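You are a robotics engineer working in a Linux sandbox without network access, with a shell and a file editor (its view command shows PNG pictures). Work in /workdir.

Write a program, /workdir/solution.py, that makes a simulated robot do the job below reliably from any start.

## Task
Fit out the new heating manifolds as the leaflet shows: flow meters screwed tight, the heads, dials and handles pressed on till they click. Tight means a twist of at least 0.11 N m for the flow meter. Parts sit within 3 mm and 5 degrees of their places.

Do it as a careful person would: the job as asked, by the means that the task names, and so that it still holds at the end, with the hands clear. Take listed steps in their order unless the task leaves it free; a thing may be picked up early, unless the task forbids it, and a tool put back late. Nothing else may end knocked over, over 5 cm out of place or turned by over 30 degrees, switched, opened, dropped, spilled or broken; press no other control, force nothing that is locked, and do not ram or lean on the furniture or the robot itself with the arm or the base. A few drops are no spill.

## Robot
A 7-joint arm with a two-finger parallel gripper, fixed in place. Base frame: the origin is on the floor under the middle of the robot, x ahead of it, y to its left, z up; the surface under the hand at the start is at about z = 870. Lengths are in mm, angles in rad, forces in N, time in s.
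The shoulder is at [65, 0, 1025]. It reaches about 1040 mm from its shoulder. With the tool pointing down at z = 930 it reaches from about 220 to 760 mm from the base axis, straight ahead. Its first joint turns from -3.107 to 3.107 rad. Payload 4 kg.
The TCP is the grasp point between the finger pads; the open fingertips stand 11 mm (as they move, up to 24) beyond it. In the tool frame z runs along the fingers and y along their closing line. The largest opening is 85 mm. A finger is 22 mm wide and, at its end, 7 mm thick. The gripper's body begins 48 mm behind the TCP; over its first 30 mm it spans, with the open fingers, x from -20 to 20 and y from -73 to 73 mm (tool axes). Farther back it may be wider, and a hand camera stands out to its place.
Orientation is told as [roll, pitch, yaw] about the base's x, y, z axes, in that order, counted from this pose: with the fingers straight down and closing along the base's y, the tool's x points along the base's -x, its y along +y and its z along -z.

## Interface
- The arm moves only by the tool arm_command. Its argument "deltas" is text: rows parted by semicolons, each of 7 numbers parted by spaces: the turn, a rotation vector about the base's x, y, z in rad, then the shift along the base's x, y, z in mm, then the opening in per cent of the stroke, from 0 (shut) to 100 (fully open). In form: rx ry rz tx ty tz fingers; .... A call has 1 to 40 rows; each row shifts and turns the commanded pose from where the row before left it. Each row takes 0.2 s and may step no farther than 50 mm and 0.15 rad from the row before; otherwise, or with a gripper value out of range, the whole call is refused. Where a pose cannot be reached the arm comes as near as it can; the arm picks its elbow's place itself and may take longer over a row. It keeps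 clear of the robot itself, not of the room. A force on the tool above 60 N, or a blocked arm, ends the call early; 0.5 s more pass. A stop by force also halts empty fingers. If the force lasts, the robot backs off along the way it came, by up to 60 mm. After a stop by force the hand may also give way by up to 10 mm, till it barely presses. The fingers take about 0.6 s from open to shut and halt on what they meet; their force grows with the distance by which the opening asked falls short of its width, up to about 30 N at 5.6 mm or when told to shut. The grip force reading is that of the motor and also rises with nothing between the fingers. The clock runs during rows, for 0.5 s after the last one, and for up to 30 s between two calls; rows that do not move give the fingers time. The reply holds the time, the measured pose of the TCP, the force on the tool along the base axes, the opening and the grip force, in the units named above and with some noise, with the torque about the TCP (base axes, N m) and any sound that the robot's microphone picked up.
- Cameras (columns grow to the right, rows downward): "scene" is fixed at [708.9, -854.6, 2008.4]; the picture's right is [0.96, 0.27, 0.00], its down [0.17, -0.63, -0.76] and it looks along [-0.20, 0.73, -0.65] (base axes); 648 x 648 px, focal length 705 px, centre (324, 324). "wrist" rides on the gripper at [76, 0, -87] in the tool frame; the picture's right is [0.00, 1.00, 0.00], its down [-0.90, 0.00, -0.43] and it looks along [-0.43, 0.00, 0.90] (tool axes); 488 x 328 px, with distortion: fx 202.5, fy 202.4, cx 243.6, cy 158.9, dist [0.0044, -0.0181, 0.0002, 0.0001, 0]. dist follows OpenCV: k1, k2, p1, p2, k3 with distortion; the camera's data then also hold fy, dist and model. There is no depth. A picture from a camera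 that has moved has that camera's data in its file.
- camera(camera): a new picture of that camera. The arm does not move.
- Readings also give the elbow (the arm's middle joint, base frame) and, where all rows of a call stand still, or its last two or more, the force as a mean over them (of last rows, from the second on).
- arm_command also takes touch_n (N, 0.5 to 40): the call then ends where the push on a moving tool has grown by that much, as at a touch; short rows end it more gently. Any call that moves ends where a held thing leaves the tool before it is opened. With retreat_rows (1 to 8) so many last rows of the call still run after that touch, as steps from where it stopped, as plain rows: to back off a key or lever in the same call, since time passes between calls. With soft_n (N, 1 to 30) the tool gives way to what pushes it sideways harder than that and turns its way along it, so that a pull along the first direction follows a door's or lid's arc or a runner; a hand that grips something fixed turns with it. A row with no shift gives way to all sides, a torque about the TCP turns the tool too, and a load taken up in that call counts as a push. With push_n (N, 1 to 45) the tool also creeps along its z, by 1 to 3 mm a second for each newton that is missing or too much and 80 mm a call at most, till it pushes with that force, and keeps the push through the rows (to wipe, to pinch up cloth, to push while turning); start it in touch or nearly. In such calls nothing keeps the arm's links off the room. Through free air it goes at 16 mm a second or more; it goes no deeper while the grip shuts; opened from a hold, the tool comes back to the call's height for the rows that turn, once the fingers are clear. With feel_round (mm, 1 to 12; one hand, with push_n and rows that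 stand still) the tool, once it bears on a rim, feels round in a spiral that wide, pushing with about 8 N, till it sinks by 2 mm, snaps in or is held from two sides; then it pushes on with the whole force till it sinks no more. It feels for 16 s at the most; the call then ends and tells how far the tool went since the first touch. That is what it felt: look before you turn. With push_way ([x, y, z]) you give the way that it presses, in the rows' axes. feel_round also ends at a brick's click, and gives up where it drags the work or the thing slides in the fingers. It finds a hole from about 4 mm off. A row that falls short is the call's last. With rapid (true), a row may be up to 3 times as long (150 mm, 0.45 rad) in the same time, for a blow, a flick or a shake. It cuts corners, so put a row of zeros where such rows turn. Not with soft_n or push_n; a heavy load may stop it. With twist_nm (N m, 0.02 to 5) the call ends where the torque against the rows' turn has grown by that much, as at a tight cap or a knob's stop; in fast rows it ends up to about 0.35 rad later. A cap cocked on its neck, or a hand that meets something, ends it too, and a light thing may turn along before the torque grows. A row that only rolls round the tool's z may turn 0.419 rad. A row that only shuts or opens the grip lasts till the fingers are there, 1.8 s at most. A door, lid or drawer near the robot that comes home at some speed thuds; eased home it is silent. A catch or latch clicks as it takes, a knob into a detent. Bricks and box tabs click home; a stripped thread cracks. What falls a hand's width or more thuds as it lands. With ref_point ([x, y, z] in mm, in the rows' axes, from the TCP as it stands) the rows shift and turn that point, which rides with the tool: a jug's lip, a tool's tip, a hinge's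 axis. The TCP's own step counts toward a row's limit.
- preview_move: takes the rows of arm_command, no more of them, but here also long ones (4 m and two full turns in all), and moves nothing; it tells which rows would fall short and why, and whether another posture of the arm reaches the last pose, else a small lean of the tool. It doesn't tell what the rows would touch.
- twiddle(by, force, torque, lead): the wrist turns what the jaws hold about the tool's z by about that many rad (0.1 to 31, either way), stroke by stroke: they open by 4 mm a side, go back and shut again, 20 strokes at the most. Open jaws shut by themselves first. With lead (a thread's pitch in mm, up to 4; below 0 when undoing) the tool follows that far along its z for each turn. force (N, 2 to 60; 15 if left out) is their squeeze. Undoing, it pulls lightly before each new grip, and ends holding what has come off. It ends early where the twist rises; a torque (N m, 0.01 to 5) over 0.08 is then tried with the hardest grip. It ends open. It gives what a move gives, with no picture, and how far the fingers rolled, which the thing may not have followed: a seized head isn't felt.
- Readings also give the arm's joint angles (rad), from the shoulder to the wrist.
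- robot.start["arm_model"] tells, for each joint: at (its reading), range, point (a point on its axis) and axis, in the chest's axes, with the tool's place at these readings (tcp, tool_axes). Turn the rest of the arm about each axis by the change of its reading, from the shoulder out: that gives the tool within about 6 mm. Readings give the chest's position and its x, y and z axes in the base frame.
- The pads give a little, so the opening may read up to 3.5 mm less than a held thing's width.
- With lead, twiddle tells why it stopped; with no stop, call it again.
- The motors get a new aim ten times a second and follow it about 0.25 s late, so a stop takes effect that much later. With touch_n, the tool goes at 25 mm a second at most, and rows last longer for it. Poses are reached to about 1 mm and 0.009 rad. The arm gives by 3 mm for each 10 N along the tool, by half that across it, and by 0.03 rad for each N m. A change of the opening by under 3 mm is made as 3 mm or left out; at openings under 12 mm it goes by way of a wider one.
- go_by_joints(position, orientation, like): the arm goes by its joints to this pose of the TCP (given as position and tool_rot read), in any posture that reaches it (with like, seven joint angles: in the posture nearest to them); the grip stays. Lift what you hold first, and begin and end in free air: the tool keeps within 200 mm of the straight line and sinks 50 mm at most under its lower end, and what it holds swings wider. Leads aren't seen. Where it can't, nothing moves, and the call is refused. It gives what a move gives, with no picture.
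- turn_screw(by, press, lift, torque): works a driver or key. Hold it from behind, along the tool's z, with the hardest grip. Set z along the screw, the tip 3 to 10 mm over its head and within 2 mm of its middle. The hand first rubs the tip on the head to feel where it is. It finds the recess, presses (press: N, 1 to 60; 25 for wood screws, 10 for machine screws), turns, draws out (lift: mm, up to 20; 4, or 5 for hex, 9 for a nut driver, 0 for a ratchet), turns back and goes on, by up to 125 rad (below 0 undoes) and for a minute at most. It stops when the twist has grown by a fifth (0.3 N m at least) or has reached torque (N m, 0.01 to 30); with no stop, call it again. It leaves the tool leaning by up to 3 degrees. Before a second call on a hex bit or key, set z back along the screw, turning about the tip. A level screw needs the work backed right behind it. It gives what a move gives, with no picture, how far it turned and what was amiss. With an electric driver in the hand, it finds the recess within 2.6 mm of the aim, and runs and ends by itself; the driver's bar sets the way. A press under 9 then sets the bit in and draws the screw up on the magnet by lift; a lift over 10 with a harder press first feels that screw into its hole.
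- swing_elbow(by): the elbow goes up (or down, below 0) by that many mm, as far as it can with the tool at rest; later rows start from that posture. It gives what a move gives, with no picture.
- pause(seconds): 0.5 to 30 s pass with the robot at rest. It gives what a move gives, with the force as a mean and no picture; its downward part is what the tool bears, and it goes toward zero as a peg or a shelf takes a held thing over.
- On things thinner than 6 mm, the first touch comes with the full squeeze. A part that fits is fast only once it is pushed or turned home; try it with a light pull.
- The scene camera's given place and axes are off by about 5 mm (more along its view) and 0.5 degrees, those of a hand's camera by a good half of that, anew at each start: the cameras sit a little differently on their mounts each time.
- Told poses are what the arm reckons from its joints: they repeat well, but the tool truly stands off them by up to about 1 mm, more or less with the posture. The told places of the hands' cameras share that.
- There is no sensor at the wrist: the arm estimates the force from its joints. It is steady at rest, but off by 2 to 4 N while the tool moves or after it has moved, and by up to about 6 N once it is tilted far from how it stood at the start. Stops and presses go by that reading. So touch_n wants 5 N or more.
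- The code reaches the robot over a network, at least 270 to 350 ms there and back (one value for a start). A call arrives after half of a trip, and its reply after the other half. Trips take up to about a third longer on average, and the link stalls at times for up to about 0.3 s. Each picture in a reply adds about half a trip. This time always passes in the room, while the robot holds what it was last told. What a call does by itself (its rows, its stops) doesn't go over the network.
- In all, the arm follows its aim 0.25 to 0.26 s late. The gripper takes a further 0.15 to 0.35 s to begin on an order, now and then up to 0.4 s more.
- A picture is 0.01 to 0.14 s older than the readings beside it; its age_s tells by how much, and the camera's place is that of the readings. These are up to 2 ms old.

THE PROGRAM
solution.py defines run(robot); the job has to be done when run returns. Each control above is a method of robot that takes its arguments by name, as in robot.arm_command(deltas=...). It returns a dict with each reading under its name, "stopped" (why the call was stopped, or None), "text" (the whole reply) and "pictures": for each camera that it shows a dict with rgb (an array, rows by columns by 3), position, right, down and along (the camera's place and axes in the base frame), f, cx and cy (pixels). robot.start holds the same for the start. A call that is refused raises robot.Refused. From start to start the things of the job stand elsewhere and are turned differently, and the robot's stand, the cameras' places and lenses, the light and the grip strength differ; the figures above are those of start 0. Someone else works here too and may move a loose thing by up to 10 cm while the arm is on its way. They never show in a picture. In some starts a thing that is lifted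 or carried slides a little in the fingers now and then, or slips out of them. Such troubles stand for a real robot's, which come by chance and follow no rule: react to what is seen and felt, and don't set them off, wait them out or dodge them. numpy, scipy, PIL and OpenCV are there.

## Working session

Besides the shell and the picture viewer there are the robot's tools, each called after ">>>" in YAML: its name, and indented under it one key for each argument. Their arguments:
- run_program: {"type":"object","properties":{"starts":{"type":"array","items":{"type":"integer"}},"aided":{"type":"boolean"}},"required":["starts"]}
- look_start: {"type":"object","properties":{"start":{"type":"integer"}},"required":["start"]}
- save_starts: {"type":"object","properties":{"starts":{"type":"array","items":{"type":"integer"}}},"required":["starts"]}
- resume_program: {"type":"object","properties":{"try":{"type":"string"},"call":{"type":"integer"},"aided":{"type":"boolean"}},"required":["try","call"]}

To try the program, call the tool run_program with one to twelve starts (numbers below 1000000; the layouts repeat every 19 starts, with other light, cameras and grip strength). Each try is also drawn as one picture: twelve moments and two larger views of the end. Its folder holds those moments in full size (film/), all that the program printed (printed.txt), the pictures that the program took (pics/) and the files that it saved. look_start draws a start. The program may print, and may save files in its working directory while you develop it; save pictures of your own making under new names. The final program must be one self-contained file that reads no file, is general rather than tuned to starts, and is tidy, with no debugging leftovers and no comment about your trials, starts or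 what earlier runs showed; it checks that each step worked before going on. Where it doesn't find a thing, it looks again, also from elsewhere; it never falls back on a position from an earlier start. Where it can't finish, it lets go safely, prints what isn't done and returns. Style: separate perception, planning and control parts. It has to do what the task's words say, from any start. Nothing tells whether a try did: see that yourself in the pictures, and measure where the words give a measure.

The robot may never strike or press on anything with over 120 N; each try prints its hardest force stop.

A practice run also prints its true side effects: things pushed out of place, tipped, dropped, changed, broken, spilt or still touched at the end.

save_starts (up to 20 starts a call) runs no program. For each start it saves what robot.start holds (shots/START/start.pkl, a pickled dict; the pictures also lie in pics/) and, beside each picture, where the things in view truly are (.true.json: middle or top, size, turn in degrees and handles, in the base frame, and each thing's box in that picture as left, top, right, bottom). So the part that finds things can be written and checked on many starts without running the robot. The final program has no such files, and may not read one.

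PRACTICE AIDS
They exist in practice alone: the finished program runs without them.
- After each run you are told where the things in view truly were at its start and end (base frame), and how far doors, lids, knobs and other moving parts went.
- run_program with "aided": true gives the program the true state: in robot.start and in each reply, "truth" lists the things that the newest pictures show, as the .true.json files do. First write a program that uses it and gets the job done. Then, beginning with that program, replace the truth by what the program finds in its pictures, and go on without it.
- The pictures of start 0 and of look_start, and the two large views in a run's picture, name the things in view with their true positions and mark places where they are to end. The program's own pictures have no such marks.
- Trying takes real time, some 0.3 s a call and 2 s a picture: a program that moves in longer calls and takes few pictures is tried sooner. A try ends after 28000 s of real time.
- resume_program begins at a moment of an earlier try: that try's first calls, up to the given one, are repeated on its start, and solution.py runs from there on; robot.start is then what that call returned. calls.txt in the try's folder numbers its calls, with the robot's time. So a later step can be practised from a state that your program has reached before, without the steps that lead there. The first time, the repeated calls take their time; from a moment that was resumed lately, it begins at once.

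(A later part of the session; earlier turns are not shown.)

>>> run_program:
  starts: [230,231,232,233,234,235,236,237]

```text
start 230: the program ran to its end; ended at 2275 s after 873 calls; force stops 0; side effects: none; picture: runs/033_start230/film.png
truly, at the start (base frame, mm): valve insert middle [553.0, 337.0, 888.0], turned -16.0 degrees; valve insert middle [360.0, 452.0, 888.0], turned 124.0 degrees; valve insert middle [278.0, 203.0, 888.0], turned -101.0 degrees; valve insert middle [611.0, 293.0, 888.0], turned 103.0 degrees; flow meter middle [392.0, 73.0, 915.0], turned -1.0 degrees; valve head middle [482.0, -338.0, 890.0], turned 113.0 degrees; flow meter middle [524.0, 225.0, 883.0], turned 16.0 degrees; valve head middle [387.0, -437.0, 890.0], turned -99.0 degrees; flow meter middle [546.0, 30.0, 883.0], turned -74.0 degrees; valve head middle [313.0, -479.0, 890.0], turned -158.0 degrees; flow meter middle [271.0, 353.0, 883.0], turned 101.0 degrees; valve head middle [351.0, -266.0, 890.0], turned -161.0 degrees; dial thermometer middle [423.0, 460.0, 886.0], turned -2.0 degrees; wing handle middle [609.0, -545.0, 878.0], turned -14.0 degrees; dial thermometer middle [299.0, 473.0, 886.0], turned 150.0 degrees; wing handle middle [408.0, -588.0, 878.0], turned 157.0 degrees
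truly, at the end (base frame, mm): flow meter middle [342.0, 15.0, 967.0], turned 21.0 degrees; valve head middle [426.0, -110.0, 964.0], turned 1.0 degrees; flow meter middle [342.0, -85.0, 967.0], turned -161.0 degrees; valve head middle [426.0, -60.0, 964.0], turned 136.0 degrees; flow meter middle [342.0, -35.0, 967.0], turned -47.0 degrees; valve head middle [426.0, -160.0, 964.0], turned 140.0 degrees; flow meter middle [342.0, -135.0, 967.0], turned 73.0 degrees; valve head middle [426.0, -10.0, 964.0], turned -50.0 degrees; dial thermometer middle [342.0, 73.0, 946.0], turned -159.0 degrees; wing handle middle [342.0, 138.0, 950.0], turned 90.0 degrees; dial thermometer middle [426.0, 73.0, 946.0], turned 2.0 degrees; wing handle middle [426.0, 138.0, 950.0], turned 90.0 degrees; nickel bars drawer middle [746.0, 231.0, 1063.0], slid to 0.0 (shut 0.0, open 160.0); brass pulls drawer middle [746.0, 231.0, 1145.0], slid to 0.0 (shut 0.0, open 160.0); brackets drawer middle [746.0, 54.0, 1063.0], slid to 0.0 (shut 0.0, open 160.0); dowels drawer middle [746.0, 54.0, 1145.0], slid to 0.0 (shut 0.0, open 160.0)
truly, parts that move: washers drawer slides from 0 (shut) to 160 (open) mm: 0 at the start, 0 to 0 on the way, 0 at the end; blocks drawer slides from 0 (shut) to 160 (open) mm: 0 at the start, 0 to 0 on the way, 0 at the end; coach screws drawer slides from 0 (shut) to 160 (open) mm: 0 at the start, 0 to 0 on the way, 0 at the end; brackets drawer slides from 0 (shut) to 160 (open) mm: 0 at the start, 0 to 0 on the way, 0 at the end; nickel bars drawer slides from 0 (shut) to 160 (open) mm: 0 at the start, 0 to 0 on the way, 0 at the end; keys drawer slides from 0 (shut) to 160 (open) mm: -0 at the start, -0 to -0 on the way, -0 at the end; mending drawer slides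 from 0 (shut) to 160 (open) mm: 0 at the start, 0 to 0 on the way, 0 at the end; inserts drawer slides from 0 (shut) to 160 (open) mm: 0 at the start, 0 to 0 on the way, 0 at the end
All parts are fitted.

start 231: the program ran to its end; ended at 2527 s after 951 calls; force stops 0; side effects: none; picture: runs/033_start231/film.png
truly, at the start (base frame, mm): valve insert middle [441.0, 460.0, 888.0], turned 117.0 degrees; valve insert middle [630.0, 127.0, 888.0], turned -172.0 degrees; valve insert middle [614.0, 323.0, 888.0], turned -84.0 degrees; valve insert middle [376.0, 468.0, 888.0], turned 128.0 degrees; flow meter middle [529.0, 21.0, 883.0], turned -96.0 degrees; valve head middle [417.0, -406.0, 890.0], turned -81.0 degrees; flow meter middle [569.0, 392.0, 883.0], turned -55.0 degrees; valve head middle [552.0, -248.0, 890.0], turned -112.0 degrees; flow meter middle [536.0, -72.0, 883.0], turned -6.0 degrees; valve head middle [428.0, -536.0, 890.0], turned 92.0 degrees; flow meter middle [598.0, -11.0, 883.0], turned -67.0 degrees; valve head middle [519.0, -377.0, 890.0], turned 32.0 degrees; dial thermometer middle [365.0, 204.0, 883.0], turned 74.0 degrees; wing handle middle [361.0, -512.0, 878.0], turned 170.0 degrees; dial thermometer middle [593.0, 195.0, 886.0], turned -49.0 degrees; wing handle middle [451.0, -296.0, 878.0], turned 52.0 degrees
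truly, at the end (base frame, mm): flow meter middle [392.0, -35.0, 967.0], turned 130.0 degrees; valve head middle [476.0, -111.0, 964.0], turned 71.0 degrees; flow meter middle [392.0, 15.0, 967.0], turned 107.0 degrees; valve head middle [476.0, -10.0, 964.0], turned -76.0 degrees; flow meter middle [392.0, -135.0, 967.0], turned -175.0 degrees; valve head middle [476.0, -160.0, 964.0], turned 104.0 degrees; flow meter middle [392.0, -85.0, 967.0], turned 9.0 degrees; valve head middle [476.0, -60.0, 964.0], turned 77.0 degrees; dial thermometer middle [392.0, 73.0, 946.0], turned 56.0 degrees; wing handle middle [392.0, 138.0, 950.0], turned 90.0 degrees; dial thermometer middle [476.0, 73.0, 946.0], turned 81.0 degrees; wing handle middle [476.0, 138.0, 950.0], turned -90.0 degrees; nickel bars drawer middle [796.0, 231.0, 1063.0], slid to 0.0 (shut 0.0, open 160.0); brass pulls drawer middle [796.0, 231.0, 1145.0], slid to 0.0 (shut 0.0, open 160.0); brackets drawer middle [796.0, 54.0, 1063.0], slid to 0.0 (shut 0.0, open 160.0); dowels drawer middle [796.0, 54.0, 1145.0], slid to 0.0 (shut 0.0, open 160.0)
truly, parts that move: nickel bars drawer slides from 0 (shut) to 160 (open) mm: 0 at the start, 0 to 0 on the way, 0 at the end; brass pulls drawer slides from 0 (shut) to 160 (open) mm: 0 at the start, 0 to 0 on the way, 0 at the end; brackets drawer slides from 0 (shut) to 160 (open) mm: 0 at the start, 0 to 0 on the way, 0 at the end; dowels drawer slides from 0 (shut) to 160 (open) mm: 0 at the start, 0 to 0 on the way, 0 at the end
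All parts are fitted.

start 232: the program ran to its end; ended at 2194 s after 826 calls; force stops 0; side effects: none; picture: runs/033_start232/film.png
truly, at the start (base frame, mm): valve insert middle [377.0, 401.0, 888.0], turned 130.0 degrees; valve insert middle [489.0, 464.0, 888.0], turned -137.0 degrees; valve insert middle [382.0, 306.0, 888.0], turned -106.0 degrees; valve insert middle [652.0, 83.0, 888.0], turned 95.0 degrees; flow meter middle [599.0, 284.0, 883.0], turned -118.0 degrees; valve head middle [593.0, -71.0, 890.0], turned -135.0 degrees; flow meter middle [492.0, 93.0, 895.0], turned 93.0 degrees; valve head middle [419.0, -497.0, 890.0], turned 84.0 degrees; flow meter middle [581.0, 386.0, 883.0], turned -85.0 degrees; valve head middle [560.0, -397.0, 890.0], turned -136.0 degrees; flow meter middle [609.0, 235.0, 883.0], turned 65.0 degrees; valve head middle [540.0, -497.0, 890.0], turned -112.0 degrees; dial thermometer middle [388.0, 111.0, 886.0], turned -171.0 degrees; wing handle middle [486.0, -582.0, 878.0], turned 144.0 degrees; dial thermometer middle [420.0, 514.0, 886.0], turned -157.0 degrees; wing handle middle [530.0, -298.0, 878.0], turned 44.0 degrees
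truly, at the end (base frame, mm): flow meter middle [442.0, -35.0, 967.0], turned -51.0 degrees; valve head middle [526.0, -10.0, 964.0], turned -168.0 degrees; flow meter middle [442.0, -85.0, 967.0], turned 32.0 degrees; valve head middle [526.0, -110.0, 964.0], turned 3.0 degrees; flow meter middle [442.0, -135.0, 967.0], turned -157.0 degrees; valve head middle [526.0, -160.0, 964.0], turned 23.0 degrees; flow meter middle [442.0, 15.0, 967.0], turned 128.0 degrees; valve head middle [526.0, -60.0, 964.0], turned 15.0 degrees; dial thermometer middle [442.0, 73.0, 946.0], turned -93.0 degrees; wing handle middle [442.0, 138.0, 950.0], turned 90.0 degrees; dial thermometer middle [526.0, 73.0, 946.0], turned -111.0 degrees; wing handle middle [526.0, 138.0, 950.0], turned 90.0 degrees; brackets drawer middle [846.0, 54.0, 1063.0], slid to 0.0 (shut 0.0, open 160.0); dowels drawer middle [846.0, 54.0, 1145.0], slid to 0.0 (shut 0.0, open 160.0); coach screws drawer middle [846.0, 54.0, 981.0], slid to 0.0 (shut 0.0, open 160.0); nickel bars drawer middle [846.0, 231.0, 1063.0], slid to 0.0 (shut 0.0, open 160.0)
truly, parts that move: brackets drawer slides from 0 (shut) to 160 (open) mm: 0 at the start, 0 to 0 on the way, 0 at the end; dowels drawer slides from 0 (shut) to 160 (open) mm: 0 at the start, 0 to 0 on the way, 0 at the end; coach screws drawer slides from 0 (shut) to 160 (open) mm: 0 at the start, 0 to 0 on the way, 0 at the end; nickel bars drawer slides from 0 (shut) to 160 (open) mm: 0 at the start, 0 to 0 on the way, 0 at the end
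All parts are fitted.

start 233: the program ran to its end; ended at 2464 s after 937 calls; force stops 0; side effects: none; picture: runs/033_start233/film.png
truly, at the start (base frame, mm): valve insert middle [678.0, 156.0, 888.0], turned 159.0 degrees; valve insert middle [529.0, 288.0, 888.0], turned 153.0 degrees; valve insert middle [711.0, 319.0, 888.0], turned -17.0 degrees; valve insert middle [580.0, 305.0, 888.0], turned -31.0 degrees; flow meter middle [377.0, 365.0, 883.0], turned -79.0 degrees; valve head middle [653.0, 50.0, 890.0], turned 169.0 degrees; flow meter middle [375.0, 133.0, 883.0], turned -93.0 degrees; valve head middle [676.0, -172.0, 890.0], turned 87.0 degrees; flow meter middle [489.0, 205.0, 895.0], turned 64.0 degrees; valve head middle [548.0, -230.0, 890.0], turned -76.0 degrees; flow meter middle [617.0, 496.0, 883.0], turned -70.0 degrees; valve head middle [725.0, -290.0, 890.0], turned -1.0 degrees; dial thermometer middle [533.0, 529.0, 890.0], turned 5.0 degrees; wing handle middle [532.0, -363.0, 878.0], turned 48.0 degrees; dial thermometer middle [428.0, 568.0, 886.0], turned 28.0 degrees; wing handle middle [468.0, -275.0, 878.0], turned -33.0 degrees
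truly, at the end (base frame, mm): flow meter middle [442.0, -35.0, 967.0], turned -5.0 degrees; valve head middle [526.0, 90.0, 964.0], turned -172.0 degrees; flow meter middle [442.0, 65.0, 967.0], turned -67.0 degrees; valve head middle [526.0, 40.0, 963.0], turned 4.0 degrees; flow meter middle [442.0, 15.0, 967.0], turned -12.0 degrees; valve head middle [526.0, -10.0, 964.0], turned 26.0 degrees; flow meter middle [442.0, 115.0, 967.0], turned 103.0 degrees; valve head middle [526.0, -60.0, 964.0], turned 25.0 degrees; dial thermometer middle [442.0, 173.0, 946.0], turned -60.0 degrees; wing handle middle [442.0, 238.0, 950.0], turned -90.0 degrees; dial thermometer middle [526.0, 173.0, 946.0], turned -3.0 degrees; wing handle middle [526.0, 238.0, 950.0], turned -90.0 degrees; brackets drawer middle [846.0, 154.0, 1063.0], slid to 0.0 (shut 0.0, open 160.0); dowels drawer middle [846.0, 154.0, 1145.0], slid to 0.0 (shut 0.0, open 160.0); coach screws drawer middle [846.0, 154.0, 981.0], slid to 0.0 (shut 0.0, open 160.0); blocks drawer middle [846.0, 18.0, 1063.0], slid to 0.0 (shut 0.0, open 160.0)
truly, parts that move: washers drawer slides from 0 (shut) to 160 (open) mm: 0 at the start, 0 to 0 on the way, 0 at the end; blocks drawer slides from 0 (shut) to 160 (open) mm: 0 at the start, 0 to 0 on the way, 0 at the end; coach screws drawer slides from 0 (shut) to 160 (open) mm: 0 at the start, 0 to 0 on the way, 0 at the end; nickel bars drawer slides from 0 (shut) to 160 (open) mm: 0 at the start, 0 to 0 on the way, 0 at the end; mending drawer slides from 0 (shut) to 160 (open) mm: 0 at the start, 0 to 0 on the way, 0 at the end; mirror plates drawer slides from 0 (shut) to 160 (open) mm: 0 at the start, 0 to 0 on the way, 0 at the end; keys drawer slides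 from 0 (shut) to 160 (open) mm: -0 at the start, -0 to -0 on the way, -0 at the end; blue packer drawer slides from 0 (shut) to 160 (open) mm: 0 at the start, 0 to 0 on the way, 0 at the end
All parts are fitted.

start 234: the program ran to its end; ended at 2239 s after 838 calls; force stops 0; side effects: none; picture: runs/033_start234/film.png
truly, at the start (base frame, mm): valve insert middle [526.0, -254.0, 888.0], turned 46.0 degrees; valve insert middle [580.0, -390.0, 888.0], turned 77.0 degrees; valve insert middle [506.0, -452.0, 888.0], turned 2.0 degrees; valve insert middle [692.0, -113.0, 888.0], turned 125.0 degrees; flow meter middle [533.0, -332.0, 883.0], turned -57.0 degrees; valve head middle [34.0, -685.0, 890.0], turned 176.0 degrees; flow meter middle [593.0, 7.0, 883.0], turned -67.0 degrees; valve head middle [227.0, -735.0, 890.0], turned -58.0 degrees; flow meter middle [674.0, -210.0, 883.0], turned -172.0 degrees; valve head middle [-10.0, -586.0, 890.0], turned -164.0 degrees; flow meter middle [400.0, -493.0, 883.0], turned 115.0 degrees; valve head middle [222.0, -585.0, 890.0], turned -19.0 degrees; dial thermometer middle [658.0, -52.0, 886.0], turned -6.0 degrees; wing handle middle [121.0, -698.0, 878.0], turned 47.0 degrees; dial thermometer middle [492.0, -147.0, 895.0], turned 165.0 degrees; wing handle middle [84.0, -531.0, 878.0], turned -29.0 degrees
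truly, at the end (base frame, mm): flow meter middle [323.0, -302.0, 967.0], turned 7.0 degrees; valve head middle [259.0, -485.0, 964.0], turned -77.0 degrees; flow meter middle [217.0, -408.0, 967.0], turned 170.0 degrees; valve head middle [294.0, -450.0, 964.0], turned 167.0 degrees; flow meter middle [252.0, -373.0, 967.0], turned -35.0 degrees; valve head middle [330.0, -414.0, 964.0], turned 100.0 degrees; flow meter middle [288.0, -337.0, 967.0], turned -83.0 degrees; valve head middle [365.0, -379.0, 964.0], turned -33.0 degrees; dial thermometer middle [364.0, -261.0, 946.0], turned -43.0 degrees; wing handle middle [410.0, -215.0, 950.0], turned -135.0 degrees; dial thermometer middle [423.0, -320.0, 946.0], turned 23.0 degrees; wing handle middle [470.0, -274.0, 950.0], turned 45.0 degrees; beech dowel middle [608.0, -567.0, 1133.0], turned -139.0 degrees; brackets drawer middle [636.0, -560.0, 1063.0], slid to 0.0 (shut 0.0, open 160.0); dowels drawer middle [636.0, -560.0, 1145.0], slid to 0.0 (shut 0.0, open 160.0); coach screws drawer middle [636.0, -560.0, 981.0], slid to 0.0 (shut 0.0, open 160.0)
truly, parts that move: brackets drawer slides from 0 (shut) to 160 (open) mm: 0 at the start, 0 to 0 on the way, 0 at the end; dowels drawer slides from 0 (shut) to 160 (open) mm: 0 at the start, 0 to 0 on the way, 0 at the end; coach screws drawer slides from 0 (shut) to 160 (open) mm: 0 at the start, 0 to 0 on the way, 0 at the end
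All parts are fitted.

start 235: the program ran to its end; ended at 2087 s after 776 calls; force stops 0; side effects: none; picture: runs/033_start235/film.png
truly, at the start (base frame, mm): valve insert middle [343.0, 633.0, 888.0], turned 18.0 degrees; valve insert middle [459.0, 535.0, 888.0], turned 151.0 degrees; valve insert middle [-9.0, 634.0, 888.0], turned -27.0 degrees; valve insert middle [201.0, 624.0, 888.0], turned -94.0 degrees; flow meter middle [163.0, 687.0, 883.0], turned -169.0 degrees; valve head middle [661.0, -88.0, 890.0], turned 169.0 degrees; flow meter middle [434.0, 407.0, 883.0], turned -11.0 degrees; valve head middle [644.0, 273.0, 890.0], turned -10.0 degrees; flow meter middle [258.0, 599.0, 883.0], turned -153.0 degrees; valve head middle [520.0, 25.0, 890.0], turned -43.0 degrees; flow meter middle [97.0, 709.0, 883.0], turned 43.0 degrees; valve head middle [414.0, 112.0, 890.0], turned -34.0 degrees; dial thermometer middle [251.0, 437.0, 898.0], turned 67.0 degrees; wing handle middle [574.0, 149.0, 878.0], turned -52.0 degrees; dial thermometer middle [356.0, 462.0, 886.0], turned 21.0 degrees; wing handle middle [696.0, 102.0, 878.0], turned -10.0 degrees
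truly, at the end (base frame, mm): flow meter middle [337.0, 288.0, 967.0], turned 52.0 degrees; valve head middle [485.0, 259.0, 964.0], turned -121.0 degrees; flow meter middle [373.0, 252.0, 967.0], turned -149.0 degrees; valve head middle [414.0, 330.0, 964.0], turned -97.0 degrees; flow meter middle [302.0, 323.0, 967.0], turned -15.0 degrees; valve head middle [450.0, 294.0, 964.0], turned 103.0 degrees; flow meter middle [408.0, 217.0, 967.0], turned -167.0 degrees; valve head middle [379.0, 365.0, 964.0], turned -146.0 degrees; dial thermometer middle [261.0, 364.0, 946.0], turned 50.0 degrees; wing handle middle [215.0, 410.0, 950.0], turned 135.0 degrees; dial thermometer middle [320.0, 424.0, 946.0], turned -99.0 degrees; wing handle middle [274.0, 470.0, 950.0], turned 135.0 degrees; nickel bars drawer middle [435.0, 761.0, 1063.0], slid to 0.0 (shut 0.0, open 160.0); brass pulls drawer middle [435.0, 761.0, 1145.0], slid to 0.0 (shut 0.0, open 160.0); brackets drawer middle [560.0, 636.0, 1063.0], slid to 0.0 (shut 0.0, open 160.0); dowels drawer middle [560.0, 636.0, 1145.0], slid to 0.0 (shut 0.0, open 160.0)
truly, parts that move: nickel bars drawer slides from 0 (shut) to 160 (open) mm: 0 at the start, 0 to 0 on the way, 0 at the end; brass pulls drawer slides from 0 (shut) to 160 (open) mm: 0 at the start, 0 to 0 on the way, 0 at the end; brackets drawer slides from 0 (shut) to 160 (open) mm: 0 at the start, 0 to 0 on the way, 0 at the end; dowels drawer slides from 0 (shut) to 160 (open) mm: 0 at the start, 0 to 0 on the way, 0 at the end
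All parts are fitted.

start 236: the program ran to its end; ended at 2392 s after 897 calls; force stops 0; side effects: none; picture: runs/033_start236/film.png
truly, at the start (base frame, mm): valve insert middle [637.0, 340.0, 888.0], turned 20.0 degrees; valve insert middle [648.0, 189.0, 888.0], turned 58.0 degrees; valve insert middle [667.0, 259.0, 888.0], turned -12.0 degrees; valve insert middle [633.0, 139.0, 888.0], turned -141.0 degrees; flow meter middle [604.0, 410.0, 883.0], turned 90.0 degrees; valve head middle [632.0, -126.0, 890.0], turned 169.0 degrees; flow meter middle [598.0, 66.0, 883.0], turned 65.0 degrees; valve head middle [502.0, -405.0, 890.0], turned 91.0 degrees; flow meter middle [542.0, 432.0, 883.0], turned -123.0 degrees; valve head middle [619.0, -440.0, 890.0], turned -152.0 degrees; flow meter middle [591.0, 5.0, 884.0], turned -49.0 degrees; valve head middle [508.0, -497.0, 890.0], turned 176.0 degrees; dial thermometer middle [484.0, 124.0, 898.0], turned -32.0 degrees; wing handle middle [566.0, -258.0, 878.0], turned -172.0 degrees; dial thermometer middle [421.0, 467.0, 886.0], turned -32.0 degrees; wing handle middle [432.0, -469.0, 878.0], turned 165.0 degrees
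truly, at the end (base frame, mm): flow meter middle [442.0, -85.0, 967.0], turned -9.0 degrees; valve head middle [526.0, -110.0, 964.0], turned 121.0 degrees; flow meter middle [442.0, 15.0, 967.0], turned -130.0 degrees; valve head middle [526.0, -160.0, 964.0], turned -23.0 degrees; flow meter middle [442.0, -135.0, 967.0], turned 27.0 degrees; valve head middle [526.0, -60.0, 964.0], turned -173.0 degrees; flow meter middle [442.0, -35.0, 967.0], turned 72.0 degrees; valve head middle [526.0, -10.0, 963.0], turned -8.0 degrees; dial thermometer middle [442.0, 73.0, 946.0], turned -154.0 degrees; wing handle middle [442.0, 138.0, 950.0], turned 90.0 degrees; dial thermometer middle [526.0, 73.0, 946.0], turned -128.0 degrees; wing handle middle [526.0, 138.0, 950.0], turned 90.0 degrees; beech dowel middle [831.0, 79.0, 1133.0], turned -97.0 degrees; beech dowel middle [831.0, 29.0, 1133.0], turned -94.0 degrees; brackets drawer middle [846.0, 54.0, 1063.0], slid to 0.0 (shut 0.0, open 160.0); dowels drawer middle [846.0, 54.0, 1145.0], slid to 0.0 (shut 0.0, open 160.0)
truly, parts that move: brackets drawer slides from 0 (shut) to 160 (open) mm: 0 at the start, 0 to 0 on the way, 0 at the end; dowels drawer slides from 0 (shut) to 160 (open) mm: 0 at the start, 0 to 0 on the way, 0 at the end
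All parts are fitted.

start 237: the program ran to its end; ended at 2040 s after 778 calls; force stops 0; side effects: none; picture: runs/033_start237/film.png
truly, at the start (base frame, mm): valve insert middle [547.0, 173.0, 888.0], turned -163.0 degrees; valve insert middle [615.0, 22.0, 888.0], turned 69.0 degrees; valve insert middle [552.0, 107.0, 888.0], turned -86.0 degrees; valve insert middle [530.0, 289.0, 888.0], turned 96.0 degrees; flow meter middle [454.0, 441.0, 883.0], turned -34.0 degrees; valve head middle [419.0, -434.0, 890.0], turned 58.0 degrees; flow meter middle [544.0, 1.0, 883.0], turned -29.0 degrees; valve head middle [452.0, -345.0, 890.0], turned 157.0 degrees; flow meter middle [576.0, 380.0, 883.0], turned 130.0 degrees; valve head middle [653.0, -163.0, 890.0], turned -37.0 degrees; flow meter middle [541.0, -51.0, 883.0], turned 49.0 degrees; valve head middle [642.0, -422.0, 890.0], turned 8.0 degrees; dial thermometer middle [655.0, 159.0, 886.0], turned 54.0 degrees; wing handle middle [603.0, -290.0, 878.0], turned -18.0 degrees; dial thermometer middle [402.0, 304.0, 895.0], turned 106.0 degrees; wing handle middle [520.0, -249.0, 878.0], turned 82.0 degrees
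truly, at the end (base frame, mm): valve head middle [476.0, -110.0, 964.0], turned 5.0 degrees; flow meter middle [392.0, -35.0, 967.0], turned -82.0 degrees; valve head middle [476.0, -60.0, 964.0], turned -174.0 degrees; flow meter middle [392.0, -85.0, 967.0], turned 42.0 degrees; flow meter middle [392.0, 15.0, 967.0], turned -94.0 degrees; valve head middle [476.0, -10.0, 964.0], turned 164.0 degrees; dial thermometer middle [392.0, 73.0, 946.0], turned 154.0 degrees; wing handle middle [392.0, 138.0, 950.0], turned -90.0 degrees; dial thermometer middle [476.0, 73.0, 946.0], turned -19.0 degrees; wing handle middle [476.0, 138.0, 950.0], turned 90.0 degrees; nickel bars drawer middle [796.0, 231.0, 1063.0], slid to 0.0 (shut 0.0, open 160.0); brass pulls drawer middle [796.0, 231.0, 1145.0], slid to 0.0 (shut 0.0, open 160.0); brackets drawer middle [796.0, 54.0, 1063.0], slid to 0.0 (shut 0.0, open 160.0); dowels drawer middle [796.0, 54.0, 1145.0], slid to 0.0 (shut 0.0, open 160.0); keys drawer middle [796.0, 231.0, 981.0], slid to -0.0 (shut 0.0, open 160.0); brass cup pull middle [813.0, 232.0, 1142.0], turned -4.0 degrees
truly, parts that move: nickel bars drawer slides from 0 (shut) to 160 (open) mm: 0 at the start, 0 to 0 on the way, 0 at the end; brass pulls drawer slides from 0 (shut) to 160 (open) mm: 0 at the start, 0 to 0 on the way, 0 at the end; brackets drawer slides from 0 (shut) to 160 (open) mm: 0 at the start, 0 to 0 on the way, 0 at the end; dowels drawer slides from 0 (shut) to 160 (open) mm: 0 at the start, 0 to 0 on the way, 0 at the end; keys drawer slides from 0 (shut) to 160 (open) mm: -0 at the start, -0 to -0 on the way, -0 at the end
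All parts are fitted.
```

```bash
cd /workdir; for s in 230 231 232 233 234 235 236 237; do echo "== $s"; grep "TROUBLE\|MOVED\|LOST\|SEARCH\|NONE\|SHOVE\|SHORT\|NOLOW\|TRAWL\|NOGRASP\|CRASH\|END" runs/033_start$s/trace.txt | cut -c1-170; done
```

```text
== 230
388 956s   TROUBLE in advance Slip the part slipped out of the fingers at [158, -45, 77] ['take', 'grasp']
582 1661s   TROUBLE in advance Trouble the blue dial is not where it was at [-85, 400, 86] ['take']
671 1848s   TROUBLE in advance Slip the part slipped out of the fingers at [38, 388, 75] ['take', 'grasp']
873 2275s END cpu 77 []
== 231
122 276s   TROUBLE in advance Slip the part slipped out of the fingers at [-72, 122, 80] ['take', 'grasp']
221 489s   TROUBLE in advance Slip the part slipped out of the fingers at [7, 386, 86] ['take', 'grasp']
380 830s   TROUBLE in advance Slip the part slipped out of the fingers at [-5, -608, 70] ['take', 'grasp']
387 847s   TROUBLE in advance Trouble the valve head is not where it was at [145, 388, 125] []
398 886s   ROUND valve head LOST 
433 982s SEARCH valve head head[-3,-583,19] t90 m0.81
470 1081s   TROUBLE in advance Slip the part slipped out of the fingers at [131, -279, 88] ['carry', 'ferry']
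690 1774s   TROUBLE in advance Slip the part slipped out of the fingers at [105, -139, 160] ['carry', 'ferry']
951 2527s END cpu 135 []
== 232
826 2194s END cpu 70 []
== 233
937 2464s END cpu 79 []
== 234
376 840s   TROUBLE in advance Slip the part slipped out of the fingers at [73, 5, 141] ['carry', 'ferry']
471 1131s   TROUBLE in advance Slip the part slipped out of the fingers at [86, -2, 131] ['carry', 'ferry']
751 2058s   TROUBLE in advance Slip the part slipped out of the fingers at [107, -441, 69] ['carry', 'ferry']
838 2239s END cpu 76 []
== 235
776 2087s END cpu 87 []
== 236
147 344s   TROUBLE in advance Trouble the valve insert is not where it was at [149, 66, 87] ['take']
226 520s   NOLOW
269 611s   NOLOW
534 1302s   NOLOW
897 2392s END cpu 82 []
== 237
778 2040s END cpu 66 []
```

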